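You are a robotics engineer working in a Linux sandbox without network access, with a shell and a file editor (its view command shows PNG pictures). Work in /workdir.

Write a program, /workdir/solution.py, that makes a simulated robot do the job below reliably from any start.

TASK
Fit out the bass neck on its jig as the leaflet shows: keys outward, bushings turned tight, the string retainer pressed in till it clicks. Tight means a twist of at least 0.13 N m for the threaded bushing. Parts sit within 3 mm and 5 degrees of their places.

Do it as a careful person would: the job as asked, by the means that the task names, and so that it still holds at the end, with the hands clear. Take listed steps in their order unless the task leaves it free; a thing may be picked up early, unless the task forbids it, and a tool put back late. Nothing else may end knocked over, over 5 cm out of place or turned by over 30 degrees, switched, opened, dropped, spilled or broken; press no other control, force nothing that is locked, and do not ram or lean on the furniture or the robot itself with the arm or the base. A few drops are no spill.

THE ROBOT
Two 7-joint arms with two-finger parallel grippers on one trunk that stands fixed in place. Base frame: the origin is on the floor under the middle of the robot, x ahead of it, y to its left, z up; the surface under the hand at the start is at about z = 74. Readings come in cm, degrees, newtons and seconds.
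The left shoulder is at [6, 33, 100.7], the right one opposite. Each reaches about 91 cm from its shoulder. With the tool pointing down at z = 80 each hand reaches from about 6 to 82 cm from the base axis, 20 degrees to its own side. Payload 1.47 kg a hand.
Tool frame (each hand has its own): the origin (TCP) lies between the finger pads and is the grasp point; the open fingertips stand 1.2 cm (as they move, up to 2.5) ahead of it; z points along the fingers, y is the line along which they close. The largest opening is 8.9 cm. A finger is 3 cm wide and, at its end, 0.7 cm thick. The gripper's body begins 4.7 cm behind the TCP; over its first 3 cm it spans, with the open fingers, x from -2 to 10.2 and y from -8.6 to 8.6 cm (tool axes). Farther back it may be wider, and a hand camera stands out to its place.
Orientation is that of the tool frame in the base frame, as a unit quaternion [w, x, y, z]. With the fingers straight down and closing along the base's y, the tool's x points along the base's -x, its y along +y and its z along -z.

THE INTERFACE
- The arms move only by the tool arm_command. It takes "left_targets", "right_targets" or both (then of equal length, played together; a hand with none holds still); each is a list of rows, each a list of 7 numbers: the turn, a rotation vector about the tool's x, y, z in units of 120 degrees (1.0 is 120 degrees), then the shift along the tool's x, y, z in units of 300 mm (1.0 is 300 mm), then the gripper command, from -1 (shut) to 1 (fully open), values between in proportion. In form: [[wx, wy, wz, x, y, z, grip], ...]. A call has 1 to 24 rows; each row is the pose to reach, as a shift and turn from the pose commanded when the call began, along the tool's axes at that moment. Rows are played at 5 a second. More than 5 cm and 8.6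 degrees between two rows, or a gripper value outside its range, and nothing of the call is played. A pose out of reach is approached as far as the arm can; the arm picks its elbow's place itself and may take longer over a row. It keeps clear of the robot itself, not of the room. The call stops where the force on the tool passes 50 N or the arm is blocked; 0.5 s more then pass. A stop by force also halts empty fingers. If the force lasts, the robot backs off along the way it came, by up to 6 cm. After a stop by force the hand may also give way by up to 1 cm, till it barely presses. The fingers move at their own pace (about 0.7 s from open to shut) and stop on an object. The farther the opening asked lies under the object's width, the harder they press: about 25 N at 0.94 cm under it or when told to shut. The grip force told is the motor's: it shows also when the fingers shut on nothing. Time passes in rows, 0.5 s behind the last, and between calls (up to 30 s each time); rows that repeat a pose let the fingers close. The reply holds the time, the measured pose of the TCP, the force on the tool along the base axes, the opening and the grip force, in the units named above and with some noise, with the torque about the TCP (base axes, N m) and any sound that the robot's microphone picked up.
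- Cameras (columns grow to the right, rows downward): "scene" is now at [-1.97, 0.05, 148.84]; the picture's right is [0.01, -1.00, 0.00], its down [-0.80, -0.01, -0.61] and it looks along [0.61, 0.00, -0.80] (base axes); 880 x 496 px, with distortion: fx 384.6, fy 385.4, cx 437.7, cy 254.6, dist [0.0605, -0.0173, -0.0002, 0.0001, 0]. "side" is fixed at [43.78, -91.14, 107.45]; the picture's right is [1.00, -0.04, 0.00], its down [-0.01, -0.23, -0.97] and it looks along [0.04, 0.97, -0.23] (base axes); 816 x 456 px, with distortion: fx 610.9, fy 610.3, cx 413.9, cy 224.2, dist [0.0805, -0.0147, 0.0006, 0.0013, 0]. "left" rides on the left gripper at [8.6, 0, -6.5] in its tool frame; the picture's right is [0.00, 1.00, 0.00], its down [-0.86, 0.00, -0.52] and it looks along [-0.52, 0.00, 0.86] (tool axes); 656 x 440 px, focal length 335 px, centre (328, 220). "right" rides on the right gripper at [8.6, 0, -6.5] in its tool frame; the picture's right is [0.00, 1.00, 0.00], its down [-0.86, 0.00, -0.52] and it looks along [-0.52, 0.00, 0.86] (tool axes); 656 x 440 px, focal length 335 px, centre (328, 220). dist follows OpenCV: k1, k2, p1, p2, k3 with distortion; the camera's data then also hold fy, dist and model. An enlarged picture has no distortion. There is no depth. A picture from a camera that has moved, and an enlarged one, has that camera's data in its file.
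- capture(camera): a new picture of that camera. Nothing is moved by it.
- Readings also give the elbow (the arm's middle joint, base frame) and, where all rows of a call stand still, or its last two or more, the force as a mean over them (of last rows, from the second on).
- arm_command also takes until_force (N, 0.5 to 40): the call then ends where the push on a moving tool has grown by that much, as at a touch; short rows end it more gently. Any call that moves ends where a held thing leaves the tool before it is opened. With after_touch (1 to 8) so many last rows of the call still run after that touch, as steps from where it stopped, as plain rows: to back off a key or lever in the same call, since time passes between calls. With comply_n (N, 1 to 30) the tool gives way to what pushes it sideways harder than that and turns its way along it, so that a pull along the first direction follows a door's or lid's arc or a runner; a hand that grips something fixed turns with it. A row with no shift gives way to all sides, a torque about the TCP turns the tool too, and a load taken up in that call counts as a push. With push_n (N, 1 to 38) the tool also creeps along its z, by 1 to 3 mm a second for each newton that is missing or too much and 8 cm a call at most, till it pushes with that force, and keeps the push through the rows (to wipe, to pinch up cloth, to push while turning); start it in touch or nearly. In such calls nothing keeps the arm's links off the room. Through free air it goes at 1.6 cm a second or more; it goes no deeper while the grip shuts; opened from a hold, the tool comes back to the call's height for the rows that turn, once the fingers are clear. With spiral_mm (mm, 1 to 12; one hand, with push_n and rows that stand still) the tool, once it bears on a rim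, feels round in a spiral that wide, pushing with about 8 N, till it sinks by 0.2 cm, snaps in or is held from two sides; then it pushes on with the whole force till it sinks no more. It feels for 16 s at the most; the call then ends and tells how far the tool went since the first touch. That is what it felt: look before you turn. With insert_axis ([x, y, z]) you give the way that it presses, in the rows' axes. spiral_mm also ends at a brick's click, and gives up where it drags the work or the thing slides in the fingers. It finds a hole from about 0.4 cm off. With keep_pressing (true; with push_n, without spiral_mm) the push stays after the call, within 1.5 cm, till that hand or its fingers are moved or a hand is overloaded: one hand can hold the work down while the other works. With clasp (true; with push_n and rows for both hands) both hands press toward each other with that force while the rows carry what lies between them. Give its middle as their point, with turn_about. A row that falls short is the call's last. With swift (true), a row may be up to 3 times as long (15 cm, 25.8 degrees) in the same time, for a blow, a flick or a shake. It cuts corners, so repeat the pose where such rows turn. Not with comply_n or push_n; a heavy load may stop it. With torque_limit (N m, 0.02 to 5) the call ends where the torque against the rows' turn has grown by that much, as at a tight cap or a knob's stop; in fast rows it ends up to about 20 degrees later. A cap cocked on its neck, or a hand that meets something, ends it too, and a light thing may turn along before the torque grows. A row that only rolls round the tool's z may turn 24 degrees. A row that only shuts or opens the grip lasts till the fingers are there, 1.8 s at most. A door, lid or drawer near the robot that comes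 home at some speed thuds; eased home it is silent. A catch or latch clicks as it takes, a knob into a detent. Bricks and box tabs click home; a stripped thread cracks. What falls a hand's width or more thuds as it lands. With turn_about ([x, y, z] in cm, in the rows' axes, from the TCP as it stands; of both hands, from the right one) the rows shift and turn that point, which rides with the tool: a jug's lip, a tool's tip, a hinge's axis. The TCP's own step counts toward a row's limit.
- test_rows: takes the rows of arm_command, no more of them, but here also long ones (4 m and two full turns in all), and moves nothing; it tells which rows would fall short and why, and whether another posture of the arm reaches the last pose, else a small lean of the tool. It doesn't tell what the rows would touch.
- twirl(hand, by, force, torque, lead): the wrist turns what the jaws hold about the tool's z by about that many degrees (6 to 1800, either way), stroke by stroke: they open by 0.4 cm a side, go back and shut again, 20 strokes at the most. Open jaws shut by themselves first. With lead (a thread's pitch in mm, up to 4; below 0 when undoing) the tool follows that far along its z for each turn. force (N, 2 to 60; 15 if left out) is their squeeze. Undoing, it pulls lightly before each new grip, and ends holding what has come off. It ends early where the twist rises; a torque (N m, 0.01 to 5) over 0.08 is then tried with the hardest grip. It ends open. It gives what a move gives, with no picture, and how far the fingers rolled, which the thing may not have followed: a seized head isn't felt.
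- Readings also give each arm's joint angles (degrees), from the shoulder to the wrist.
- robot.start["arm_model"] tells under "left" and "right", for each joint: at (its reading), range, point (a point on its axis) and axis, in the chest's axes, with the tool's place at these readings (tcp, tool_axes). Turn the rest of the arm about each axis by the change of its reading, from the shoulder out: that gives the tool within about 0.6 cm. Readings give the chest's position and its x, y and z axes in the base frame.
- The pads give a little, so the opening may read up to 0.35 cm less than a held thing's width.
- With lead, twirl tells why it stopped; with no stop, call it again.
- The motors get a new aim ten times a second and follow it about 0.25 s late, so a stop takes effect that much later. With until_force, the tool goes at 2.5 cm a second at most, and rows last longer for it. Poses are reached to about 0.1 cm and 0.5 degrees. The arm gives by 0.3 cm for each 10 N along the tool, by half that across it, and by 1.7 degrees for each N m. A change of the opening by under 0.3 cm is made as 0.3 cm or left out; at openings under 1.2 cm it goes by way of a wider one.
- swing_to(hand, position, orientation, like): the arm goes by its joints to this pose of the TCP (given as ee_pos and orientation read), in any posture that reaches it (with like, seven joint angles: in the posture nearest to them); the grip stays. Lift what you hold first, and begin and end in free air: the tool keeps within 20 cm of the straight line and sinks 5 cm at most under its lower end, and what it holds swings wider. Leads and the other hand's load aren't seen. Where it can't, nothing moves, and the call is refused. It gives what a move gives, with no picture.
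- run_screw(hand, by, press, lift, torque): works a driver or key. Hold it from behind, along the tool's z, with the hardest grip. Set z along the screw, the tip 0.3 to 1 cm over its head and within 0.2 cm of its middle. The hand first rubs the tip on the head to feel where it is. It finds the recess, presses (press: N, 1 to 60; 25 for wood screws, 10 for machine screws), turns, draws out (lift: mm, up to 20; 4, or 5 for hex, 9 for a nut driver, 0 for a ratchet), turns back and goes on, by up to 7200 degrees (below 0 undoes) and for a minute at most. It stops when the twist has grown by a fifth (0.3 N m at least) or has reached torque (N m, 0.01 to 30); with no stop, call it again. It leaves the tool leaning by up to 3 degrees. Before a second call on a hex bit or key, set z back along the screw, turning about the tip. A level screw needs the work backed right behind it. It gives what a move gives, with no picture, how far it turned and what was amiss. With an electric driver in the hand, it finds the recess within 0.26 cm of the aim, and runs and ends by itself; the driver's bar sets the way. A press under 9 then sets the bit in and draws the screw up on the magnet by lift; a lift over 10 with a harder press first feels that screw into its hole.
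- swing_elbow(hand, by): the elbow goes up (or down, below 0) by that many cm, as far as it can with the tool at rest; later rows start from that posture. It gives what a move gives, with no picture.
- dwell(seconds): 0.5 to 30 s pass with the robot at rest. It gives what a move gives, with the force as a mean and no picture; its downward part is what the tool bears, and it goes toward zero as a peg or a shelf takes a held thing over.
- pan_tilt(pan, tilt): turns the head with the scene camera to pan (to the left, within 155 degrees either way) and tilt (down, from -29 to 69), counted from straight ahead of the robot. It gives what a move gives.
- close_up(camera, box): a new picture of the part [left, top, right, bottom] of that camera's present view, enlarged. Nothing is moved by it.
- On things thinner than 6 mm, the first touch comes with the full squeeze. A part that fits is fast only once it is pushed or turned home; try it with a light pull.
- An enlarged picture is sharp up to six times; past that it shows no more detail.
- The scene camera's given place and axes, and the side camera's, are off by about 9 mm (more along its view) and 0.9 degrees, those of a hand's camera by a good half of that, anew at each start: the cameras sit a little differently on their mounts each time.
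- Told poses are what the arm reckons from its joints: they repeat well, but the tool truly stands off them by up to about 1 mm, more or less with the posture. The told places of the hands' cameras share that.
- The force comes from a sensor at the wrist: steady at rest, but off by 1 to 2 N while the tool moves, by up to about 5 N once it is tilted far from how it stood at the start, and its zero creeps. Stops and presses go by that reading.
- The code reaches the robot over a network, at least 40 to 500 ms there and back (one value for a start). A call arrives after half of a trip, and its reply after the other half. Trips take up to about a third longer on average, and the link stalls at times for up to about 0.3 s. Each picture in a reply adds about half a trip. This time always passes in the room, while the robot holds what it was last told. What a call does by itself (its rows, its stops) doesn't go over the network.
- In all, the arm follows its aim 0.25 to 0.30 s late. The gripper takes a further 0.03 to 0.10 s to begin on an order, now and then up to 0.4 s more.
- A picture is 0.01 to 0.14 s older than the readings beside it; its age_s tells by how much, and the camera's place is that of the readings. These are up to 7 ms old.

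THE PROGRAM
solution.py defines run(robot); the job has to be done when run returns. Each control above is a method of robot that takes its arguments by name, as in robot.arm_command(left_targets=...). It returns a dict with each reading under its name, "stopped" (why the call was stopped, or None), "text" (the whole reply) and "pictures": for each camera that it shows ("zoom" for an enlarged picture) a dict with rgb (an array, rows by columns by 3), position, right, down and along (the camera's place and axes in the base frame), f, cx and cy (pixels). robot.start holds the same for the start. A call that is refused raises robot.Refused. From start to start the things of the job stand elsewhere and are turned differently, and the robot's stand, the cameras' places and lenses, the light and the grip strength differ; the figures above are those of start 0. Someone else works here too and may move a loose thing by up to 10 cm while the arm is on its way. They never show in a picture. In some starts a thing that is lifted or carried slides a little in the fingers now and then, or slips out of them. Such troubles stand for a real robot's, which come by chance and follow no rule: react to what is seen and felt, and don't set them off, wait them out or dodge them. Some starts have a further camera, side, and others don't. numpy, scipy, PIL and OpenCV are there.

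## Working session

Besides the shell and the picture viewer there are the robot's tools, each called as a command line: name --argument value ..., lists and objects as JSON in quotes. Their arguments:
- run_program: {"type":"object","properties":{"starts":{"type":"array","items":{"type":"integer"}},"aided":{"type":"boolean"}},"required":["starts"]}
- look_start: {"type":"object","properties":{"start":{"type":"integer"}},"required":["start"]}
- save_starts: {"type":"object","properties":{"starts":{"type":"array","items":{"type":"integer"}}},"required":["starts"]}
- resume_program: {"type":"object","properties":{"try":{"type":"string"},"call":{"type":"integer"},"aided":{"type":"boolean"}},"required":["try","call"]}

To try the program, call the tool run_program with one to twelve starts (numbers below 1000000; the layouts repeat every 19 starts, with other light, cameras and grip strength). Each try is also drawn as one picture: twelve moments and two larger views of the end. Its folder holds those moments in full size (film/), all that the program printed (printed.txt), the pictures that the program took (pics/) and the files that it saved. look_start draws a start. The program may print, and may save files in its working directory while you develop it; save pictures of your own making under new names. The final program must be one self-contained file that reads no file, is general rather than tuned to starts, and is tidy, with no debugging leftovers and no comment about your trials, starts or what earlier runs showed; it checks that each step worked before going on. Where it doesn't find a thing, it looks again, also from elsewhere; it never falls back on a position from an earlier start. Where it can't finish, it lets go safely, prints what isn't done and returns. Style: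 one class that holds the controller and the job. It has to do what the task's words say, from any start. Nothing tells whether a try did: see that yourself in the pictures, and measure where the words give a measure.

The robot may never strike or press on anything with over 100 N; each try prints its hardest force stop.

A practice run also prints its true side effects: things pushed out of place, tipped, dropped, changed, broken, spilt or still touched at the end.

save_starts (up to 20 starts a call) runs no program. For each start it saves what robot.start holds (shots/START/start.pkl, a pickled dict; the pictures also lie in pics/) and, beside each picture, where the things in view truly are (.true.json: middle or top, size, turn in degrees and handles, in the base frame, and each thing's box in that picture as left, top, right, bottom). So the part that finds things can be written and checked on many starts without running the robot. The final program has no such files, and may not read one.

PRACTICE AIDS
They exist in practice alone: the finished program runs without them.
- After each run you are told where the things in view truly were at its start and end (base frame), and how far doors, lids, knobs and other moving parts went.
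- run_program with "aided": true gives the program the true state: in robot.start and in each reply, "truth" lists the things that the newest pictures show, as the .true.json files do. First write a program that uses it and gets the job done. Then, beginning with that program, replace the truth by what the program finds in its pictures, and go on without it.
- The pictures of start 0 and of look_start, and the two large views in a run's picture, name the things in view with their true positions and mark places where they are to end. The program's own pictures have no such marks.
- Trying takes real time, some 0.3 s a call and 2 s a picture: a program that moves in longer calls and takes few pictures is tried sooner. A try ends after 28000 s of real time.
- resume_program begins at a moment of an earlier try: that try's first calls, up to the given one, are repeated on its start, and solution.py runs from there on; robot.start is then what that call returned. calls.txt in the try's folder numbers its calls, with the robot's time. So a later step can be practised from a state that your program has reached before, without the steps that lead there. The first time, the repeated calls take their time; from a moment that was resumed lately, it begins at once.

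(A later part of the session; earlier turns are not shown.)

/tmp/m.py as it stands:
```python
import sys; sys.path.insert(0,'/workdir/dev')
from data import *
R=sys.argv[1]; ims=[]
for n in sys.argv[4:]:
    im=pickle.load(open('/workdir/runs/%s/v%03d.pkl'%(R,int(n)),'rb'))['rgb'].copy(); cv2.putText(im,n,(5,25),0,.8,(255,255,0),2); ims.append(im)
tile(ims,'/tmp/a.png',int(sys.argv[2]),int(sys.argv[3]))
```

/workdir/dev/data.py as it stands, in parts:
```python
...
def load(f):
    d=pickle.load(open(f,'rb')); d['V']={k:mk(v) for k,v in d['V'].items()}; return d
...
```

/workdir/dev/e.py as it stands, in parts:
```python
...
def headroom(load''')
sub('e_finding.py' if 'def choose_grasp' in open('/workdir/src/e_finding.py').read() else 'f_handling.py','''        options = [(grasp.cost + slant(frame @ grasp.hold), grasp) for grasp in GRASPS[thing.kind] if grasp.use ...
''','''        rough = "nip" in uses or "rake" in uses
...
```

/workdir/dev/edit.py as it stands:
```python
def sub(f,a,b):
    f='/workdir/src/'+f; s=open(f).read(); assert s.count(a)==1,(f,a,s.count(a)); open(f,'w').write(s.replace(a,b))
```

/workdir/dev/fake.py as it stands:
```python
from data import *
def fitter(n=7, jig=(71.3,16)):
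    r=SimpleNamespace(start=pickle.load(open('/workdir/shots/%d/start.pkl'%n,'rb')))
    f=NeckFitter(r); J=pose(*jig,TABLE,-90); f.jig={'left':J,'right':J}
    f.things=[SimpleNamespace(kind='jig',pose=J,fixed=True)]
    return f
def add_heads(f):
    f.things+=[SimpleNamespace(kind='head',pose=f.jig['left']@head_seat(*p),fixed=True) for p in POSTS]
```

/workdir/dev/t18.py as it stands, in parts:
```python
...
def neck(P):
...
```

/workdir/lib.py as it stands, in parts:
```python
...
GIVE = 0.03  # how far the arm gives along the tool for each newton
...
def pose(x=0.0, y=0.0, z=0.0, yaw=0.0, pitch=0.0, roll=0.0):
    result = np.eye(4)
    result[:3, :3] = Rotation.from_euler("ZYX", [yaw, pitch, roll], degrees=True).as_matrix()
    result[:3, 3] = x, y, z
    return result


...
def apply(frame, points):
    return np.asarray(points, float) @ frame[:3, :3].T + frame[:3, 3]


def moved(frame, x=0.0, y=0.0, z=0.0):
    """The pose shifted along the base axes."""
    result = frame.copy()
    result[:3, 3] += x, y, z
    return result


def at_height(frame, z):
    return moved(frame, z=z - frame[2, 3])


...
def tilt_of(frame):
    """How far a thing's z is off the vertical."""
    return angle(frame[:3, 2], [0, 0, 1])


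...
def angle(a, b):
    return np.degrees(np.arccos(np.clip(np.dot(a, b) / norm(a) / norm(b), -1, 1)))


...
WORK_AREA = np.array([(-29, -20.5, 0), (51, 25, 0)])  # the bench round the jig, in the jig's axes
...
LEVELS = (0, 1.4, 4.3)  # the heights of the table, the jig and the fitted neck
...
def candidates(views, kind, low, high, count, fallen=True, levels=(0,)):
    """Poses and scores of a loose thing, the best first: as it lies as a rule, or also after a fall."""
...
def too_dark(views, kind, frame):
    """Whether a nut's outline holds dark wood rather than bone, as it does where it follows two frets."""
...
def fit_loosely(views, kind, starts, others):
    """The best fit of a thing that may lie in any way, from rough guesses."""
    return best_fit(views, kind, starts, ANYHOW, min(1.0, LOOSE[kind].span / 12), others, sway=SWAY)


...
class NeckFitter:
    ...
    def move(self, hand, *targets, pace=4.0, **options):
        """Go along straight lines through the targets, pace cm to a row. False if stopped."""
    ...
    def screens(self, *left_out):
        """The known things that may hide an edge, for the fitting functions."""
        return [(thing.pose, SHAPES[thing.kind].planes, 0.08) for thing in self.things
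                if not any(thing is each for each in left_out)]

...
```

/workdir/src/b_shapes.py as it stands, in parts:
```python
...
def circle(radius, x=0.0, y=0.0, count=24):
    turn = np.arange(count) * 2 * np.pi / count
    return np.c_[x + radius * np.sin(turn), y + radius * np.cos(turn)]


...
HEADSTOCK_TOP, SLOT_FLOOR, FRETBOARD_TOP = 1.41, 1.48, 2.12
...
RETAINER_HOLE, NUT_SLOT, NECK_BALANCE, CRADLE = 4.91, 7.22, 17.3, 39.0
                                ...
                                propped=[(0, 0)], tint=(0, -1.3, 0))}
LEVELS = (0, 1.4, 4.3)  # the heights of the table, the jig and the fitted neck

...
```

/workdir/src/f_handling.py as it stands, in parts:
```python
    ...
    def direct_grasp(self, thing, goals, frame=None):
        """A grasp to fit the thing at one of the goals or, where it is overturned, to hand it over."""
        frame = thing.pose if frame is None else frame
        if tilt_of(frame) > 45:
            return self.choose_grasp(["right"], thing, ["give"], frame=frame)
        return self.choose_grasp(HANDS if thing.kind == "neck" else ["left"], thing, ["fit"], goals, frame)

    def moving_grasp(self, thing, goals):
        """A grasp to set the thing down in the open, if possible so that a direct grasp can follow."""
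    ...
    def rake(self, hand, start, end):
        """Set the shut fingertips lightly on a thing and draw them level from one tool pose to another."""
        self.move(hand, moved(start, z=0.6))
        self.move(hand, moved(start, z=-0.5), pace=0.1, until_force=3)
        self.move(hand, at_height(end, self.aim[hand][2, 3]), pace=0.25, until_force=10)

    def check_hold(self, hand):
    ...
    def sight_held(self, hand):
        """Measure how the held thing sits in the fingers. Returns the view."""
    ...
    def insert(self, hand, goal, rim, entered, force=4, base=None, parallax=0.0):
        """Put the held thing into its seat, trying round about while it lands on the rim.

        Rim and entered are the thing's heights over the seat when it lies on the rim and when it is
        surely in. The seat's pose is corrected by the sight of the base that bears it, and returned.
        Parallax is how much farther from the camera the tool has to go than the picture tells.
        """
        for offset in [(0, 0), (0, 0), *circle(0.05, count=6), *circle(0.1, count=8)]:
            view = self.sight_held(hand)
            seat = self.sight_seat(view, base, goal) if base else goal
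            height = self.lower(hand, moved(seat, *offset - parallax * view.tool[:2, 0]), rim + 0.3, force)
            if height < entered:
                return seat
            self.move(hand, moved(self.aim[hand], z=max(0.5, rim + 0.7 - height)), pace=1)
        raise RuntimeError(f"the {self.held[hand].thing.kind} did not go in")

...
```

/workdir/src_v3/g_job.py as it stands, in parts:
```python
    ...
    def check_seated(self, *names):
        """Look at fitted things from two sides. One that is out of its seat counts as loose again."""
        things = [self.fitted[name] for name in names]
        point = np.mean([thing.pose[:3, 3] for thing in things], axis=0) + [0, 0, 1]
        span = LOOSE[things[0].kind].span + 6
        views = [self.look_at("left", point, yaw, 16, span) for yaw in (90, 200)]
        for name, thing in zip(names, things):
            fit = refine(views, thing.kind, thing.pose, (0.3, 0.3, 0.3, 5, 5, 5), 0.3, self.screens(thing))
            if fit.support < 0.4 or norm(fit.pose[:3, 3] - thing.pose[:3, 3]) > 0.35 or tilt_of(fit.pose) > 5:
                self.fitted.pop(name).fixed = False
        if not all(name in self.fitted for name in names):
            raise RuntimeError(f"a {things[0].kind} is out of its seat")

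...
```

```bash
cd /workdir; grep -v fit_loosely runs/042_start9/log.txt | awk '/DROPPED head at \[46/{c=1} /== fit_neck/{c=0} c' | grep -v 'swing' | cut -c1-190 | tail -n 42; python3 /tmp/m.py runs/042_start9 2 700 238 240 337 339
```

```text
   DROPPED head at [46.62 12.85 89.17] [('machin', [55.9, 13.5, 77.6], 90.0, 0), ('machin', [39.9, 16.7, 76.4], -78.0, 0), ('machin', [55.9, 8.6, 77.6], 90.0, 0), ('machin', [45.8, 13.5, 77.
head 4: the head is not properly in the fingers
#204 412s call2<grip arm_c l n=2  [46.62 12.85 89.17] yaw 18.4 tilt 0.4 w 0.99 F [-0.2, -0.3, 0.0] q [15, 3, 12, 127, 0, 51, -135] M [0.06, -0.01, -0.02] 
== fit_head ((2.5, -2.5),) call 204
== survey () call 204
   fit spot neck [206, 208, 210, 213, 215] sup 0.95 ev 623 [67.04 18.47 74.  ] yaw -89.5 tilt 0 d [-0.02  0.03  0.    0.    0.    0.48]
   fit spot board [206, 208, 210, 213, 215] sup 1.00 ev 172 [ 38.18 -27.57  74.  ] yaw 89.9 tilt 0 d [-0.03  0.08  0.    0.    0.   -0.07]
   fit spot head [206, 208, 210, 213, 215] sup 0.82 ev 79 [41.9  17.11 74.  ] yaw -78.7 tilt 0 d [-0.08 -0.06  0.    0.    0.    1.26]
   fit spot bushing [206, 208, 210, 213, 215] sup 0.88 ev 40 [ 58.61 -36.23  74.  ] yaw 8.3 tilt 0 d [ 0.01 -0.02  0.    0.    0.   -1.72]
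   fit spot bushing [206, 208, 210, 213, 215] sup 0.86 ev 57 [43.69 -5.38 74.  ] yaw 52.4 tilt 0 d [-0.05 -0.    0.    0.    0.    2.37]
   fit spot bushing [206, 208, 210, 213, 215] sup 0.85 ev 43 [35.39 -6.1  74.  ] yaw 8.2 tilt 0 d [  0.03  -0.02   0.     0.     0.   -11.83]
   fit spot bushing [206, 208, 210, 213, 215] sup 0.88 ev 71 [ 57.43 -16.62  74.  ] yaw 26.1 tilt 0 d [ 0.06 -0.07  0.    0.    0.   -3.92]
   fit spot nut [206, 208, 210, 213, 215] sup 0.88 ev 69 [ 45.22 -20.28  74.  ] yaw 20.7 tilt 0 d [ 0.01 -0.05  0.    0.    0.    0.67]
   fit spot retainer [206, 208, 210, 213, 215] sup 0.72 ev 22 [ 41.74 -10.34  74.4 ] yaw 3.6 tilt 180 d [ 0.12  0.11  0.   -0.    0.   -3.63]
   things [('neck', [67.0, 18.5], -90), ('board', [38.2, -27.6], 90), ('head', [41.9, 17.1], -79), ('bushing', [58.6, -36.2], 8), ('bushing', [43.7, -5.4], 52), ('bushing', [35.4, -6.1], 8),
   plan head fit left w 0.9 o 2.3 lean 0 roll 0 to [48.78  8.48 75.2 ] tilt 0 0.2s
   best inspect head [218, 220] sup 0.86 ev 81 [41.94 17.07 74.  ] yaw -78.3 tilt 0 d [0.04 0.03 0.   0.   0.   0.45]
   plan head fit left w 0.9 o 2.3 lean 0 roll 0 to [48.78  8.48 75.2 ] tilt 0 0.1s
#222 460s call2<move arm_c l n=3  [41.93 17.1  82.83] yaw 26.6 tilt 0.3 w 2.28 F [-0.3, -0.3, 0.0] q [25, -1, -1, 143, 0, 38, -129] M [0.05, -0.04, -0.02] 
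   fit take head [223] sup 0.87 ev 43 [41.92 17.06 74.  ] yaw -78.3 tilt 0 d [ 0.01 -0.03  0.    0.    0.   -0.03]
#224 462s call2<move arm_c l n=2 {'until_force': 5} [41.91 17.11 78.84] yaw 27.1 tilt 0.3 w 2.28 F [-0.2, -0.4, -0.1] q [25, 5, -1, 145, 0, 30, -129] M [0.07, -0.03, -0.02] 
#225 464s call2<grip arm_c l n=2  [41.91 17.11 78.85] yaw 27.1 tilt 0.3 w 0.87 F [-0.1, -0.7, 0.2] q [25, 5, -1, 145, 0, 30, -129] M [0.06, -0.03, -0.02] 
#226 465s call2<move arm_c l n=3  [41.87 17.03 80.01] yaw 27.1 tilt 0.3 w 0.87 F [-0.3, -0.4, -0.8] q [25, 4, -1, 144, 0, 32, -129] M [0.07, -0.04, -0.02] 
#227 468s call2<move arm_c l n=8  [48.75  8.46 81.46] yaw 15.2 tilt 0.4 w 0.87 F [-0.4, -0.5, -0.8] q [27, 17, 3, 123, -2, 40, -134] M [0.07, -0.06, -0.02] 
   fit sight_held head [228] sup 0.84 ev 27 [48.78  8.49 76.57] yaw -89.7 tilt 0 d [-0.02  0.02 -0.   -0.   -0.   -0.11]
   best sight_held head [228] sup 0.84 ev 28 [48.77  8.47 76.64] yaw -89.9 tilt 1 d [ 0.    0.   -0.07  0.33 -0.35  0.03]
   best sight_seat jig [228] sup 0.85 ev 46 [51.28 10.98 74.  ] yaw -89.8 tilt 0 d [-0.01 -0.    0.    0.    0.    0.21]
#229 469s call2<move arm_c l n=2  [48.75  8.47 80.87] yaw 15.2 tilt 0.2 w 0.87 F [-0.4, -0.4, -0.8] q [27, 18, 3, 123, -1, 40, -134] M [0.06, -0.06, -0.02] 
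#230 471s call2<move arm_c l n=6 {'until_force': 4} [48.81  8.45 80.06] yaw 15.2 tilt 0.2 w 0.87 F [-0.5, -0.5, -0.3] q [27, 19, 3, 123, -1, 39, -134] M [0.08, -0.05, -0.02] stopped in row 5
   -> lower -0.032
#231 472s call2<grip arm_c l n=2  [48.81  8.45 80.06] yaw 15.2 tilt 0.2 w 1.89 F [-0.4, -0.5, -0.2] q [27, 19, 3, 123, -1, 39, -134] M [0.09, -0.05, -0.02] Traceback (most recent call last):
  File "/tmp/m.py", line 5, in <module>
    im=pickle.load(open('/workdir/runs/%s/v%03d.pkl'%(R,int(n)),'rb'))['rgb'].copy(); cv2.putText(im,n,(5,25),0,.8,(255,255,0),2); ims.append(im)
                   ~~~~^^^^^^^^^^^^^^^^^^^^^^^^^^^^^^^^^^^^^^^^^^^^^^
FileNotFoundError: [Errno 2] No such file or directory: '/workdir/runs/runs/042_start9/v238.pkl'
```

View /tmp/a.png

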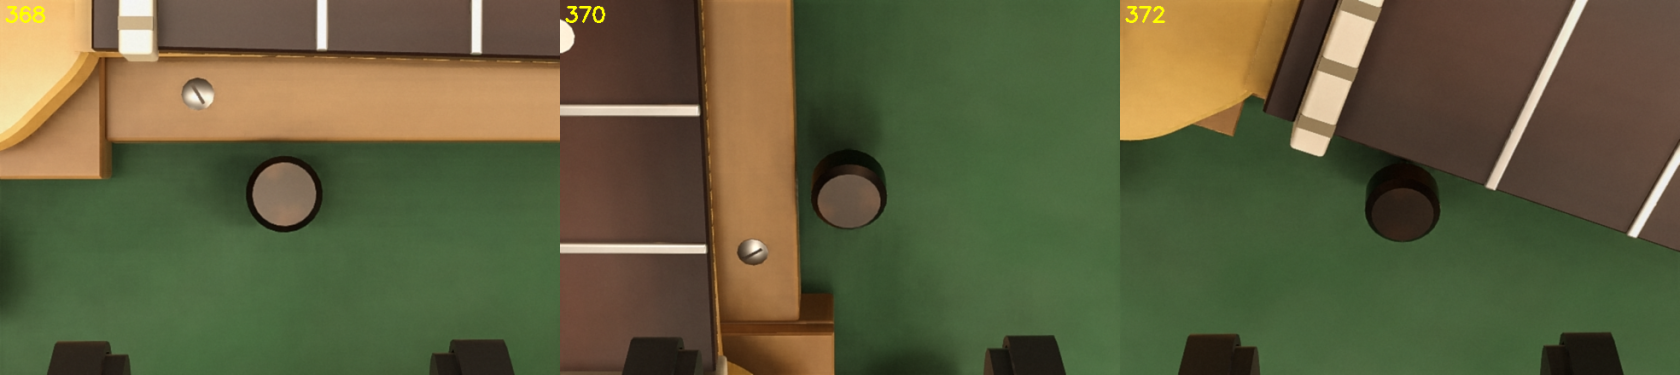

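```bash
cd /workdir; python3 /tmp/m.py 042_start9 3 520 238 240 337; grep -v fit_loosely runs/042_start9/log.txt | awk '/== fit_head/{c++} c==5' | grep -v 'swing' | cut -c1-190 | tail -n 22; grep -v fit_loosely runs/042_start9/log.txt | grep -A1 'DROPPED head at \[46' | head -1
```

```text
== fit_head ((2.5, -2.5),) call 189
   plan head fit left w 0.9 o 2.3 lean 0 roll 0 to [48.78  8.48 75.2 ] tilt 0 0.2s
#190 389s call2<move arm_c l n=3  [48.64 13.45 88.01] yaw 14.7 tilt 0.1 w 1.89 F [-0.2, -0.4, -0.1] q [13, 6, 12, 125, -2, 49, -139] M [0.05, -0.01, -0.02] 
   best inspect head [192, 194] sup 0.78 ev 63 [37.29 32.48 74.  ] yaw -71.1 tilt 0 d [0.03 0.09 0.   0.   0.   0.35]
   plan head fit left w 0.9 o 2.3 lean 0 roll 0 to [48.78  8.48 75.2 ] tilt 0 0.1s
#196 399s call2<move arm_c l n=3  [37.28 32.5  82.86] yaw 34.1 tilt 0.2 w 2.28 F [-0.3, -0.1, -0.1] q [2, -16, -1, 159, 0, 37, -145] M [0.04, -0.02, -0.02] 
   fit take head [197] sup 0.78 ev 32 [37.28 32.47 74.  ] yaw -71.1 tilt 0 d [ 0.01 -0.01  0.    0.    0.   -0.01]
#198 402s call2<move arm_c l n=2 {'until_force': 5} [37.2  32.45 78.9 ] yaw 34.1 tilt 0.3 w 2.28 F [-0.2, -0.3, 0.1] q [2, -8, -1, 161, 0, 27, -145] M [0.05, -0.01, -0.02] 
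#199 403s call2<grip arm_c l n=2  [37.3  32.48 78.92] yaw 34.1 tilt 0.3 w 0.87 F [-0.2, -0.4, -0.1] q [2, -8, -1, 161, 0, 27, -145] M [0.07, -0.05, -0.02] 
#200 405s call2<move arm_c l n=3  [37.24 32.48 80.15] yaw 34.1 tilt 0.3 w 0.87 F [-0.2, -0.3, -0.7] q [2, -11, -1, 160, 0, 30, -145] M [0.06, -0.02, -0.01] 
#201 407s call2<move arm_c l n=10  [46.62 12.76 86.24] yaw 18.4 tilt 0.4 w 2.48 F [-0.2, -0.4, 0.2] q [15, 6, 12, 129, -2, 46, -134] M [0.06, -0.02, -0.03] 
#202 408s call2<move arm_c l n=2  [46.62 12.85 89.18] yaw 18.4 tilt 0.3 w 2.48 F [-0.3, -0.3, 0.0] q [15, 3, 12, 127, 0, 51, -135] M [0.06, -0.02, -0.02] 
#203 410s call2<move arm_c l n=2  [46.62 12.85 89.17] yaw 18.4 tilt 0.4 w 0.00 F [-0.2, -0.4, -0.1] q [15, 3, 12, 127, 0, 51, -135] M [0.06, -0.02, -0.02] 
   DROPPED head at [46.62 12.85 89.17] [('machin', [55.9, 13.5, 77.6], 90.0, 0), ('machin', [39.9, 16.7, 76.4], -78.0, 0), ('machin', [55.9, 8.6, 77.6], 90.0, 0), ('machin', [45.8, 13.5, 77.
head 4: the head is not properly in the fingers
#204 412s call2<grip arm_c l n=2  [46.62 12.85 89.17] yaw 18.4 tilt 0.4 w 0.99 F [-0.2, -0.3, 0.0] q [15, 3, 12, 127, 0, 51, -135] M [0.06, -0.01, -0.02] 
   DROPPED head at [46.62 12.85 89.17] [('machin', [55.9, 13.5, 77.6], 90.0, 0), ('machin', [39.9, 16.7, 76.4], -78.0, 0), ('machin', [55.9, 8.6, 77.6], 90.0, 0), ('machin', [45.8, 13.5, 77.2], -84.0, 27)]
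```

View /tmp/a.png

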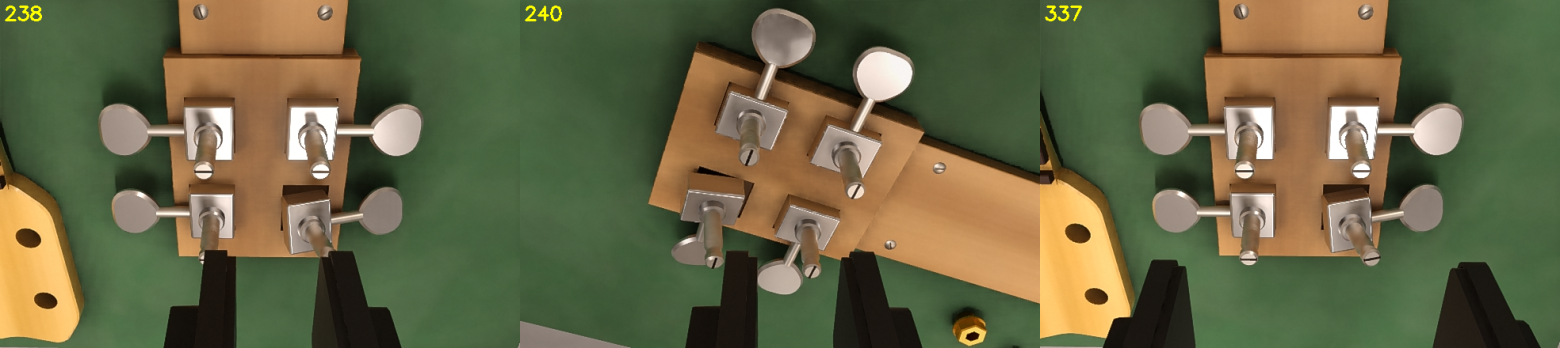

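```bash
cd /workdir; cat runs/03[2-4]_*/log.txt runs/042_*/log.txt | grep 'fit check_seated' | awk '{for(i=1;i<=NF;i++) if($i=="sup") print $(i+1)}' | sort -n | awk '{a[NR]=$1} END{for(i=1;i<=24;i++) printf "%s ",a[i]; print "... median",a[int(NR/2)],NR}'; for d in runs/03[2-4]_* runs/042_*; do [ -f $d/log.txt ] && awk '/== fit_neck/{c=1; printf "| "} /== start_bush/{c=0} c && $2=="lower"{printf "%.1f ", $3} c && $1=="SLID"{printf "s "}' $d/log.txt; done | cut -c1-1800; echo; grep -h 'fit check_seated' runs/03[2-4]_*/log.txt runs/042_start{1,3,5,6,8,10,12,13,15,16,17}/log.txt | awk '{for(i=1;i<=NF;i++) if($i=="sup" && $(i+1)<0.7) print}' | cut -c1-170
```

```text
0.43 0.43 0.44 0.45 0.45 0.47 0.48 0.50 0.56 0.76 0.77 0.77 0.77 0.77 0.78 0.79 0.80 0.80 0.80 0.80 0.80 0.80 0.80 0.80 ... median 0.84 192
| s 0.3 | 0.0 | 0.0 | s 0.2 | 0.2 | 0.1 | s 0.1 | s 0.0 | s 0.3 | 0.3 | 0.0 | s 0.1 | -0.1 | 0.3 | -0.1 | s 0.1 | -0.0 | 0.1 | 0.0 | s 0.1 | s 0.1 | s 0.2 | s 0.3 | s 0.1 | 0.0 | 0.1 | 0.1 | s 0.3 | s | -0.0 | s 0.0 | 0.4 s 0.3 | s | 0.1 | 0.1 0.2 | 2.0 s 1.9 s 2.0 s 1.9 s 1.9 0.8 | -0.1 | 0.1 | 0.2 | 0.3 | 0.0 | s 0.2 | s 0.3 | s 1.9 s 2.0 s 2.0 s 2.0 s 2.1 s 2.0 s 2.0 s 2.0 s 2.0 s 2.4 s 3.8 3.8 3.9 3.8 3.8 3.8 | 2.0 s 2.0 s 2.0 s 2.0 s 2.0 s 2.0 s 2.0 s 2.0 s 2.0 s 2.0 s 3.8 3.9 3.8 3.9 3.9 3.8 1.7 | s 2.0 s 2.0 s 2.1 s 2.1 s 2.0 s 2.0 s 2.0 s 2.1 s 2.0 s 2.0 s 3.7 3.9 3.9 3.8 3.8 3.8 1.8 | 2.0 s 2.1 s 2.1 s 2.0 s 2.1 s 2.0 s 2.0 s 2.0 s 2.0 s 2.0 s 3.7 3.7 3.7 3.6 3.7 3.7 1.6 | 2.0 s 2.1 s 2.1 s 2.0 s 2.0 s 2.1 s 2.0 s 2.0 s 2.0 s 2.0 s 3.3 s 2.3 s 0.6 0.3 

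   fit check_seated head [229, 231] sup 0.44 ev -14 [58.88 13.53 75.4 ] yaw 86.0 tilt 2 d [ 0.04 -0.1   0.2   1.94 -1.45 -4.02]
   fit check_seated head [229, 231] sup 0.47 ev -5 [58.92  8.18 75.14] yaw 88.6 tilt 7 d [-0.3  -0.14 -0.06  0.4   7.2  -1.29]
   fit check_seated head [283, 285] sup 0.50 ev -1 [58.87 13.45 75.42] yaw 86.4 tilt 3 d [-0.04 -0.08  0.22  3.24 -0.06 -3.56]
   fit check_seated head [343, 345] sup 0.56 ev 11 [58.78 13.3  75.44] yaw 86.8 tilt 7 d [-0.18  0.01  0.24  5.37  4.22 -2.94]
```

```bash
cd /workdir; grep -v fit_loosely runs/042_start1/log.txt | grep -A5 'fit take bushing \[455\]' | cut -c1-260; grep -v fit_loosely runs/042_start17/log.txt | grep -B6 -A12 'raked out' | grep -E '^(   plan|#.*arm_c|bush|   things)' | cut -c1-230 | head -24; python3 /tmp/m.py 042_start1 3 520 450 452 455
```

```text
   fit take bushing [455] sup 0.76 ev 11 [55.47  5.82 75.6 ] yaw 19.1 tilt 180 d [-0.04  0.04  0.   -0.   -0.   -2.95]
#456 1593s call2<move arm_c l n=2  [55.5   5.22 78.61] yaw 92.8 tilt 0.1 w 0.00 F [0.4, 0.4, 1.1] q [30, 32, 0, 105, 0, 43, -58] M [-0.02, 0.02, -0.04] 
#457 1596s call2<move arm_c l n=12 {'until_force': 3} [55.51  5.2  78.03] yaw 92.8 tilt 0.1 w 0.00 F [1.1, -0.2, 1.1] q [29, 33, 0, 105, 0, 43, -58] M [0.09, 0.14, -0.02] stopped in row 10 (left hand): TOUCH
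#458 1600s call2<move arm_c l n=16 {'until_force': 10} [52.41  3.47 78.02] yaw 90.3 tilt 0.1 w 0.00 F [0.7, -0.2, 0.2] q [32, 30, 1, 109, -1, 41, -57] M [0.06, 0.08, -0.04] 
bushing 4: the bushing could not be gripped and was raked out
#459 1602s call2<move arm_c l n=4  [52.42  3.39 88.03] yaw 89.8 tilt 0.0 w 0.00 F [0.9, -0.4, 0.6] q [31, 20, 2, 105, -1, 54, -57] M [0.09, 0.11, -0.03] 
#399 1337s call2<move arm_c l n=3  [44.43  9.54 82.13] yaw 119.6 tilt 0.2 w 0.00 F [-0.7, 0.1, -0.3] q [38, 10, -7, 132, 2, 39, -30] M [-0.03, -0.11, 0.01] 
#401 1338s call2<move arm_c l n=2  [44.36  9.52 78.63] yaw 120.3 tilt 0.2 w 0.00 F [-0.5, 0.0, -0.1] q [38, 14, -6, 133, 3, 33, -30] M [-0.01, -0.09, 0.01] 
#402 1341s call2<move arm_c l n=12 {'until_force': 3} [44.42  9.47 78.05] yaw 120.1 tilt 0.2 w 0.00 F [-0.4, -0.1, 0.1] q [38, 15, -6, 133, 3, 32, -30] M [-0.02, -0.09, 0.02] stopped in row 9 (left hand): TOUCH
#403 1345s call2<move arm_c l n=15 {'until_force': 10} [45.33  6.17 78.02] yaw 120.1 tilt 0.2 w 0.00 F [-0.7, -0.1, -0.2] q [39, 19, -5, 127, 3, 34, -28] M [0.0, -0.11, 0.01] 
bushing 4: the bushing could not be gripped and was raked out
#404 1346s call2<move arm_c l n=4  [45.34  6.26 88.01] yaw 120.1 tilt 0.2 w 0.00 F [-0.6, 0.2, -0.5] q [39, 7, -5, 123, 1, 50, -26] M [-0.04, -0.1, 0.01] 
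#422 1438s call2<move arm_c l n=3  [44.41  9.4  82.07] yaw 90.0 tilt 0.5 w 0.00 F [-0.8, -0.1, 0.0] q [38, 10, -6, 132, 2, 39, -60] M [-0.01, -0.12, 0.01] 
#424 1439s call2<move arm_c l n=2  [44.41  9.35 78.65] yaw 90.0 tilt 0.5 w 0.00 F [-0.5, 0.0, -0.2] q [38, 14, -6, 132, 2, 34, -60] M [-0.02, -0.08, 0.0] 
#425 1442s call2<move arm_c l n=13 {'until_force': 3} [44.44  9.32 78.04] yaw 90.0 tilt 0.2 w 0.00 F [-0.7, 0.1, 0.1] q [38, 15, -6, 132, 3, 33, -60] M [-0.03, -0.11, 0.01] stopped in row 10 (left hand): TOUCH
#426 1445s call2<move arm_c l n=15 {'until_force': 10} [45.29  5.98 78.03] yaw 90.0 tilt 0.4 w 0.00 F [-0.6, -0.1, -0.3] q [39, 19, -4, 127, 3, 34, -58] M [0.0, -0.09, 0.0] 
bushing 4: the bushing could not be gripped and was raked out
#427 1447s call2<move arm_c l n=4  [45.34  6.04 87.99] yaw 90.0 tilt 0.4 w 0.00 F [-0.8, 0.0, -0.1] q [38, 8, -4, 123, 1, 49, -56] M [-0.01, -0.12, 0.0] 
```

View /tmp/a.png

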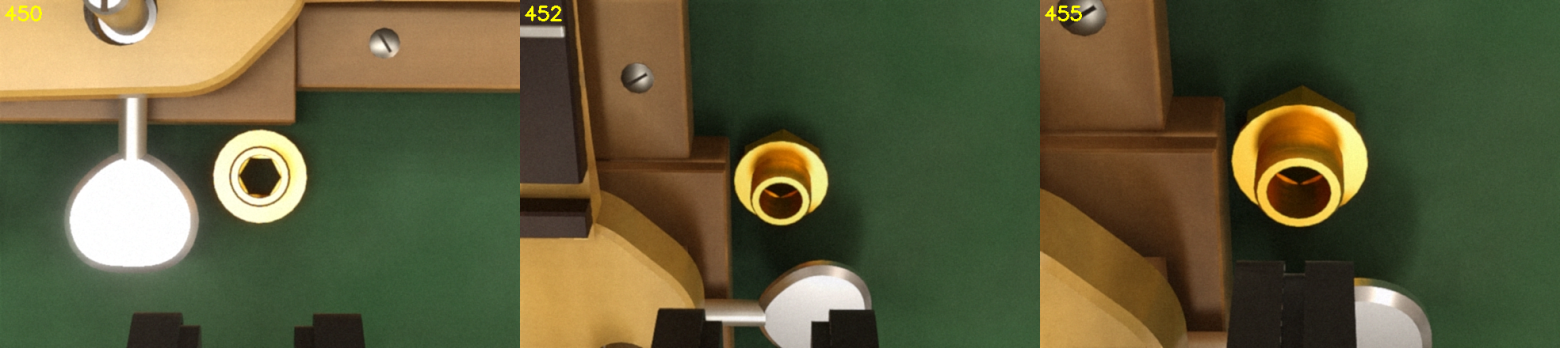

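```bash
cd /workdir; grep -v 'fit_loosely' runs/042_start3/log.txt | awk '/DROPPED nut/{c=1} c' | grep -E '^(   plan|   best insp|   fit (insp|spot nut)|nut|   things)' | cut -c1-150 | awk '/ 5[4-7]\.[0-9]+ +(9|1[01])\./ || /^nut/ || /things/' | head -50
```

```text
nut: the nut is not properly in the fingers
   things [('board', [48.3, -27.6], 90), ('retainer', [43.1, -24.8], 3)]
nut: no nut was found
   things [('board', [48.3, -27.6], 90), ('retainer', [43.0, -24.8], 12)]
nut: no nut was found
   things [('board', [48.3, -27.6], 90), ('retainer', [43.0, -24.7], 6)]
nut: no nut was found
   things [('board', [48.3, -27.6], 90), ('retainer', [43.1, -24.8], 4), ('nut', [58.7, -12.2], -180)]
nut: the nut is not where it was seen
   things [('board', [48.3, -27.5], 90), ('retainer', [43.1, -24.7], 4), ('nut', [87.6, 3.8], 12)]
nut: the nut is not where it was seen
   things [('board', [48.3, -27.6], 90), ('retainer', [43.1, -24.7], -2), ('nut', [58.6, -15.1], 180)]
nut: the nut is not where it was seen
   things [('board', [48.3, -27.5], 90), ('retainer', [43.0, -24.8], 11)]
nut: no nut was found
   things [('board', [48.3, -27.6], 90), ('retainer', [43.2, -24.7], 8)]
nut: no nut was found
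   things [('board', [48.3, -27.6], 90), ('retainer', [43.3, -24.6], -11), ('nut', [86.5, 7.2], 179)]
nut: neither hand can get at the nut
```

```bash
cd /workdir; grep -v 'fit_loosely' runs/042_start3/log.txt | awk '/DROPPED nut/{c=1} c' | grep -E '^(   best insp|   fit (spot)|nut|== surv)' | cut -c1-150 | head -24; ls runs/042_start3/v4[4-9]*.pkl runs/042_start3/v5[0-2]*.pkl | tr '\n' ' ' | sed 's/runs.042_start3.//g'
```

```text
nut: the nut is not properly in the fingers
== survey () call 403
   fit spot board [405, 407, 409, 412, 414] sup 1.00 ev 138 [ 48.26 -27.59  74.  ] yaw 90.1 tilt 0 d [-0.08  0.03  0.    0.    0.    0.05]
   fit spot retainer [405, 407, 409, 412, 414] sup 0.71 ev 11 [ 43.03 -24.67  74.4 ] yaw -0.0 tilt 180 d [ 0.25 -0.01  0.    0.    0.    0.  ]
   fit spot board [405, 407, 409, 412, 414, 416, 418, 421, 423, 425] sup 1.00 ev 341 [ 48.26 -27.56  74.  ] yaw 90.1 tilt 0 d [-0.05  0.04  0.    0.  
   fit spot retainer [405, 407, 409, 412, 414, 416, 418, 421, 423, 425] sup 0.72 ev 19 [ 43.06 -24.75  74.4 ] yaw 2.9 tilt 180 d [ 0.22 -0.09  0.   -0
   best inspect nut [427, 430] sup 0.30 ev -11 [85.85 -1.06 77.04] yaw -1.5 tilt 151 d [ 0.01  0.02 -0.01  1.54 -0.37  2.92]
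   best inspect nut [427, 430, 432] sup 0.61 ev 9 [85.5  -0.47 75.76] yaw -1.6 tilt 89 d [-0.01 -0.1   0.    0.   -0.   -0.  ]
   best inspect nut [434, 436] sup 0.39 ev -9 [ 77.81 -40.93  74.31] yaw -89.9 tilt 90 d [ 3.32  0.09  0.35 -0.89 24.66  2.48]
   best inspect nut [434, 436, 438] sup 0.34 ev -20 [ 79.95 -40.73  78.85] yaw -89.9 tilt 87 d [-0.01  0.02 -0.12  0.07 -0.   -0.  ]
   best inspect nut [440, 442] sup 0.45 ev -4 [ 79.34 -40.9   74.31] yaw -89.9 tilt 90 d [  0.35  -1.75  -0.07   5.15  26.08 -19.9 ]
   best inspect nut [440, 442, 444] sup 0.27 ev -29 [ 79.16 -42.69  69.64] yaw 90.0 tilt 85 d [  -0.     -0.15    1.2    -0.   -180.      0.03]
   best inspect nut [447, 449] sup 0.50 ev 0 [87.1   8.05 74.31] yaw -1.6 tilt 90 d [  0.77  -3.14  -3.58  -8.43 103.28 -20.75]
   best inspect nut [447, 449, 451] sup 0.87 ev 36 [88.26  8.77 63.46] yaw 178.5 tilt 174 d [-0.    0.02 -0.    0.   -0.   -0.05]
   best inspect nut [454, 456] sup 0.53 ev 2 [ 76.92 -41.23  75.2 ] yaw 90.1 tilt 180 d [  3.     1.07   0.32   9.65  62.89 -16.67]
   best inspect nut [454, 456, 458] sup 0.65 ev 21 [ 76.05 -42.59  69.72] yaw 90.2 tilt 87 d [  0.    -0.16   1.2    0.01 180.    -0.1 ]
   best inspect nut [460, 462] sup 0.40 ev -8 [ 77.79 -41.28  75.2 ] yaw 90.0 tilt 180 d [ 2.34  1.37  4.35  5.81  1.31 -3.35]
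   best inspect nut [460, 462, 464] sup 0.19 ev -41 [ 80.05 -40.75  78.97] yaw -89.8 tilt 85 d [ 0.    0.08 -0.01  0.05 -0.   -0.  ]
nut: no nut was found
== survey () call 464
   fit spot board [467, 469, 471, 474, 476] sup 1.00 ev 138 [ 48.27 -27.57  74.  ] yaw 90.1 tilt 0 d [-0.06  0.02  0.    0.    0.    0.05]
   fit spot retainer [467, 469, 471, 474, 476] sup 0.71 ev 10 [ 43.21 -24.66  74.4 ] yaw 12.9 tilt 180 d [  0.06   0.     0.    -0.     0.   -12.85]
   fit spot board [467, 469, 471, 474, 476, 478, 480, 483, 485, 487] sup 1.00 ev 340 [ 48.27 -27.57  74.  ] yaw 90.1 tilt 0 d [-0.06  0.03  0.    0.  
   fit spot retainer [467, 469, 471, 474, 476, 478, 480, 483, 485, 487] sup 0.73 ev 19 [ 43.05 -24.76  74.4 ] yaw 11.9 tilt 180 d [  0.22  -0.1    0. 
v440.pkl v442.pkl v444.pkl v447.pkl v449.pkl v451.pkl v454.pkl v456.pkl v458.pkl v460.pkl v462.pkl v464.pkl v467.pkl v469.pkl v471.pkl v474.pkl v476.pkl v478.pkl v480.pkl v483.pkl v485.pkl v487.pkl v489.pkl v492.pkl v494.pkl v497.pkl v499.pkl v501.pkl v504.pkl v506.pkl v508.pkl v511.pkl v513.pkl v515.pkl v517.pkl v519.pkl v522.pkl v524.pkl v526.pkl v529.pkl 
```

```bash
cd /workdir; python3 /tmp/m.py 042_start3 3 560 405 407 409 420 421 423 2>&1 | tail -1; python3 /tmp/m.py 042_start3 3 560 405 407 409 421 427 440
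```

```text
FileNotFoundError: [Errno 2] No such file or directory: '/workdir/runs/042_start3/v420.pkl'
```

View /tmp/a.png

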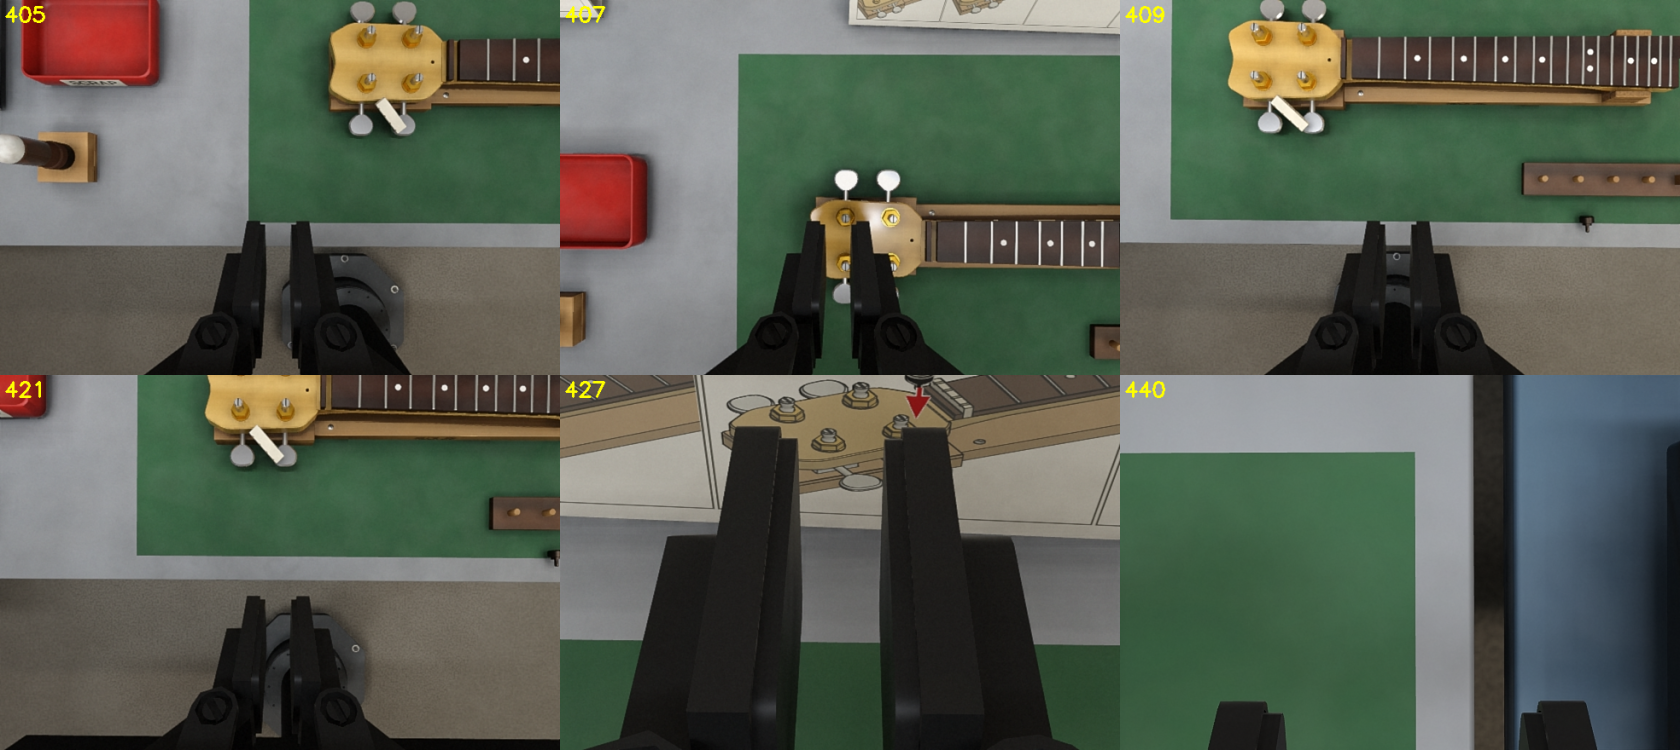

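```bash
cd /workdir; cat dev/data.py | head -40; ls dev; ls runs/042_start3/state4*.pkl; cat > dev/t_nutkey.py <<'E'
from fake import *
import glob,time
def V(R,n):
    d=pickle.load(open('/workdir/runs/%s/v%03d.pkl'%(R,n),'rb')); v=SimpleNamespace(**d); v.soft=cv2.GaussianBlur(np.sqrt(v.rgb.astype(np.float32)),(0,0),0.9); return v
R='042_start3'
f=fitter(3,(61.3,11)); vars(f).update(pickle.load(open('/workdir/runs/%s/state403.pkl'%R,'rb')))
f.things=[t for t in f.things if t.fixed]
views=[V(R,n) for n in [405,407,409,412,414,416,418,421,423,425]]
corners=apply(f.jig['left'],WORK_AREA)[:,:2]; low,high=corners.min(0),corners.max(0)
for levels in (LEVELS,(2.6,)):
    t=time.time()
    found=candidates(views,'nut',low,high,10,levels=levels); print(len(found),time.time()-t)
    sc=f.screens()
    rows=[]
    for fr,s in found:
        fit=fit_loosely(views,'nut',[fr],sc); c=apply(fit.pose,[0,0,.6])
        rows.append((fit.evidence,fit.support,s,c,tilt_of(fit.pose),too_dark(views,'nut',fit.pose),norm(c[:2]-[55.4,10.6])<2.5,fr[2,3]))
    rows.sort(key=lambda r:-r[0])
    for i,r in enumerate(rows):
        if i<8 or r[6]: print(i,'ev %.0f sup %.2f sc %.2f'%r[:3],r[3].round(1),round(r[4]),r[5:],)
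E
cd dev; python3 t_nutkey.py
```

```text
import sys; sys.path.insert(0,'/workdir')
from lib import *
import pickle,time,glob,os
np.set_printoptions(precision=2,suppress=True,linewidth=200)
def mk(v):
    v=SimpleNamespace(**v); v.soft=cv2.GaussianBlur(np.sqrt(v.rgb.astype(np.float32)), (0, 0), 0.9); return v
def load(f):
    d=pickle.load(open(f,'rb')); d['V']={k:mk(v) for k,v in d['V'].items()}; return d
def tile(ims,f,cols=3,w=656):
    ims=[cv2.resize(i,(w,int(w*i.shape[0]/i.shape[1])),interpolation=cv2.INTER_AREA) for i in ims]
    h=max(i.shape[0] for i in ims); ims=[np.pad(i,((0,h-i.shape[0]),(0,0),(0,0))) for i in ims]
    while len(ims)%cols: ims.append(0*ims[0])
    cv2.imwrite(f,np.vstack([np.hstack(ims[i:i+cols]) for i in range(0,len(ims),cols)])[...,::-1])
def draw(v,kind,T,im=None,others=(),col=(255,0,0),r=10):
    im=v.rgb.copy() if im is None else im; sh=SHAPES[kind]
    s=outline_from(sh,apply(inv(T),v.camera[:3,3])); s[s]=in_sight(v,apply(T,sh.points[s]),others)
    for p in project(v,apply(inv(v.camera)@T,sh.points[s])): cv2.circle(im,(int(p[0]*16),int(p[1]*16)),r,col,-1,cv2.LINE_AA,4)
    return im
NAMES={'machine head':'head','threaded bushing':'bushing','bone nut':'nut','string retainer':'retainer','bass neck':'neck','bushing board':'board'}
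def true_pose(t):
    k=NAMES[t['name']]; x,y,z=t['centre']; T=pose(x,y,t['foot_top_z'][0],t['yaw'])
    if k=='head': T=T@pose(0,2.15)
    if k=='neck': T=T@pose(-18.25)
    if k=='retainer': T=pose(x,y,z,t['yaw'])
    return k,T
def full(f):
    d=load(f); c=pickle.load(open(f.replace('data','cal'),'rb'))
    for v in d['V'].values(): v.camera=v.tool@(c['ml'] if v.hand=='left' else c['mr'])
    d['J']=c['J']; d['true']=[true_pose(t) for t in d['T'] if t['name'] in NAMES]
    return d
bias.pkl
cal.py
cal2.py
chk.py
collect.py
colour_unused.py
data.py
det.py
det2.py
dimfit.py
e.py
edit.py
fake.py
headfit.py
headfit2.py
headviews.pkl
log.py
ly.pkl
ov.py
s1.py
sv.py
t1.py
t10.py
t11.py
t12.py
t13.py
t14.py
t15.py
t16.py
t17.py
t18.py
t19.py
t2.py
t20.py
t21.py
t3.py
t4.py
t5.py
t6.py
t7.py
t8.py
t9.py
t_any.py
t_any2.py
t_b.py
t_bias.py
t_bias2.py
t_bias3.py
t_bias4.py
t_cam.py
t_col.py
t_cov.py
t_drag.py
t_drag2.py
t_drag3.py
t_fing.py
t_inspect.py
t_jig.py
t_jig2.py
t_ly.py
t_ly2.py
t_ly3.py
t_mount.py
t_mount2.py
t_mount3.py
t_nutoff.py
t_open.py
t_path.py
t_reach.py
t_rec.py
t_self.py
t_sight.py
t_sv.py
t_sv2.py
t_sv3.py
t_sv4.py
t_sv5.py
t_tight.py
t_tries.py
x1.py
x_basin.py
x_drag.py
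x_drop.py
x_nut.py
x_par.py
x_place.py
x_right.py
x_sweep.py
x_tight.py
x_tight2.py
x_tight3.py
x_watch.py
runs/042_start3/state403.pkl
runs/042_start3/state464.pkl
90 22.37387704849243
0 ev 62 sup 0.84 sc 0.45 [ 60.5 -29.1  78.6] 91 (np.True_, np.False_, np.float64(78.605))
1 ev 56 sup 0.85 sc 0.46 [ 61.5 -29.4  78.6] 89 (np.True_, np.False_, np.float64(78.605))
2 ev 40 sup 0.74 sc 0.45 [ 60.7 -15.7  78.9] 134 (np.True_, np.False_, np.float64(79.505))
3 ev 39 sup 0.94 sc 0.42 [86.1 -1.  76.5] 151 (np.False_, np.False_, np.float64(76.605))
4 ev 36 sup 0.62 sc 0.44 [58.1 -8.6 75.9] 135 (np.True_, np.False_, np.float64(75.70500000000001))
5 ev 34 sup 0.87 sc 0.44 [ 60.6 -26.8  78.6] 96 (np.True_, np.False_, np.float64(78.605))
6 ev 33 sup 0.71 sc 0.49 [ 61.4 -19.3  78.8] 139 (np.True_, np.False_, np.float64(79.505))
7 ev 32 sup 0.62 sc 0.44 [58.1  0.3 75.3] 105 (np.True_, np.False_, np.float64(75.70500000000001))
30 7.685181617736816
0 ev 69 sup 0.91 sc 0.44 [ 57.8 -28.1  77.1] 177 (np.True_, np.False_, np.float64(77.80499999999999))
1 ev 59 sup 0.72 sc 0.44 [55.5 10.4 77.2] 111 (np.False_, np.True_, np.float64(76.905))
2 ev 51 sup 0.62 sc 0.41 [57.7 -7.  77.2] 76 (np.True_, np.False_, np.float64(76.905))
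3 ev 46 sup 0.74 sc 0.29 [ 57.9 -28.3  77. ] 15 (np.True_, np.False_, np.float64(76.6))
4 ev 33 sup 0.83 sc 0.47 [ 64.8 -28.2  77.2] 172 (np.True_, np.False_, np.float64(77.80499999999999))
5 ev 33 sup 0.69 sc 0.31 [ 64.8 -28.2  77.1] 7 (np.True_, np.False_, np.float64(76.6))
6 ev 27 sup 0.81 sc 0.45 [85.2 -0.8 77.8] 168 (np.False_, np.False_, np.float64(77.80499999999999))
7 ev 22 sup 0.78 sc 0.44 [85.5  7.9 77.7] 161 (np.False_, np.False_, np.float64(77.80499999999999))
28 ev -32 sup 0.40 sc 0.29 [55.3 10.5 77.1] 5 (np.False_, np.True_, np.float64(76.59999999999998))
```

```bash
cd /workdir; python3 - <<'E'
import sys; sys.path.insert(0,'dev')
from edit import sub
sub('b_shapes.py','LEVELS = (0, 1.4, 4.3)  # the heights of the table, the jig and the fitted neck','LEVELS = (0, 1.4, 2.6, 4.3)  # the heights of the table, the jig, the keys and the fitted neck')
sub('g_job.py','if fit.support < 0.4 or norm','if fit.support < 0.62 or norm')
sub('f_handling.py','''        for offset in [(0, 0), (0, 0), *circle(0.05, count=6), *circle(0.1, count=8)]:
            view = self.sight_held(hand)
''','''        uprights = []
        for offset in [(0, 0), (0, 0), *circle(0.05, count=6), *circle(0.1, count=8)]:
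            view = self.sight_held(hand)
            uprights.append(self.held[hand].pose[:3, 2])
            if angle(uprights[0], uprights[-1]) > 12:
                break
''')
sub('f_handling.py','''        self.move(hand, at_height(end, self.aim[hand][2, 3]), pace=0.25, until_force=10)
''','''        pressed = moved(self.aim[hand], z=-6 * GIVE)
        self.move(hand, pressed)
        self.move(hand, at_height(end, pressed[2, 3]), pace=0.25, until_force=15)
''')
E
./build.sh; cat >> dev/t_nutkey.py <<'E'
fit=[fit_loosely(views,'nut',[fr],sc) for fr,s in found if norm(fr[:2,3]-[55.4,10.6])<2.5]; fit=max(fit,key=lambda x:x.evidence)
th=SimpleNamespace(kind='nut',pose=fit.pose,fixed=False); f.things.append(th); neck=f.fitted['neck']
goals=[neck.pose @ pose(NUT_SLOT, 0, SLOT_FLOOR, turn) for turn in (0, 180)]
t=time.time(); g=f.direct_grasp(th,goals) or f.moving_grasp(th,goals); print(g.use,g.hand,g.width,g.opening,time.time()-t)
E
sed -i 's/for levels in (LEVELS,(2.6,))/for levels in ((2.6,),)/' dev/t_nutkey.py; cd dev; python3 t_nutkey.py | tail -n 1; grep -n "until_force': 3" ../runs/042_start1/log.txt | head -2 | cut -c1-60; ls ../runs/042_start1/state4*; grep -n -B1 -A1 ' capture' ../runs/042_start1/calls.txt | sed -n '1,5p'; wc -l ../runs/042_start1/calls.txt; grep '^#4[3-5][0-9] ' ../runs/042_start1/log.txt | cut -c1-50 | head -20; sed -n '432,440p' ../runs/042_start1/calls.txt
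```

```text
nip left 3.7901803260522957 4.5901803260522955 2.9722630977630615
975:#457 1596s call2<move arm_c l n=12 {'until_force': 3} [5
1002:#480 1703s call2<move arm_c l n=12 {'until_force': 3} [
../runs/042_start1/state436.pkl
../runs/042_start1/state459.pkl
../runs/042_start1/state482.pkl
../runs/042_start1/state497.pkl
2-2 7.7 s swing_to
3:3 8.0 s capture
4-4 13.4 s swing_to
--
26-26 53.7 s swing_to
632 ../runs/042_start1/calls.txt
#430 1484s call2<move arm_c r n=3  [51.26 -6.32 88
#431 1488s call2<swing<park swing r n=0  [ 32.02 -
#433 1493s call2<move arm_c l n=18  [58.64  8.45 8
#434 1494s call2<move arm_c l n=2  [58.72  8.43 88
#435 1496s call2<move arm_c l n=2  [58.71  8.44 87
#436 1498s call2<grip arm_c l n=2  [58.71  8.44 87
#437 1500s call2<swing<travel swing l n=0  [43.26 
#439 1503s call2<swing<travel swing l n=0  [63.21 
#441 1506s call2<swing<travel swing l n=0  [ 43.25
#443 1511s call2<swing<park swing l n=0  [ 32.04  
#444 1514s call2<swing<travel swing r n=0  [ 43.12
#446 1516s call2<swing<travel swing r n=0  [ 63.19
#448 1550s call2<swing<park swing r n=0  [ 31.91 -
#449 1554s call2<swing<travel swing l n=0  [51.53 
#451 1558s call2<swing<travel swing l n=0  [55.53 
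#453 1590s call2<swing<travel swing l n=0  [55.5  
#454 1592s call2<move arm_c l n=3  [55.42  5.21 82
#456 1593s call2<move arm_c l n=2  [55.5   5.22 78
#457 1596s call2<move arm_c l n=12 {'until_force':
#458 1600s call2<move arm_c l n=16 {'until_force':
432 1484.2 s arm_command
433 1488.0 s swing_to
434 1488.3 s close_up
435 1493.0 s arm_command
436 1494.3 s arm_command
437 1495.7 s arm_command
438 1496.0 s capture
439 1497.7 s arm_command
440 1500.0 s swing_to
```

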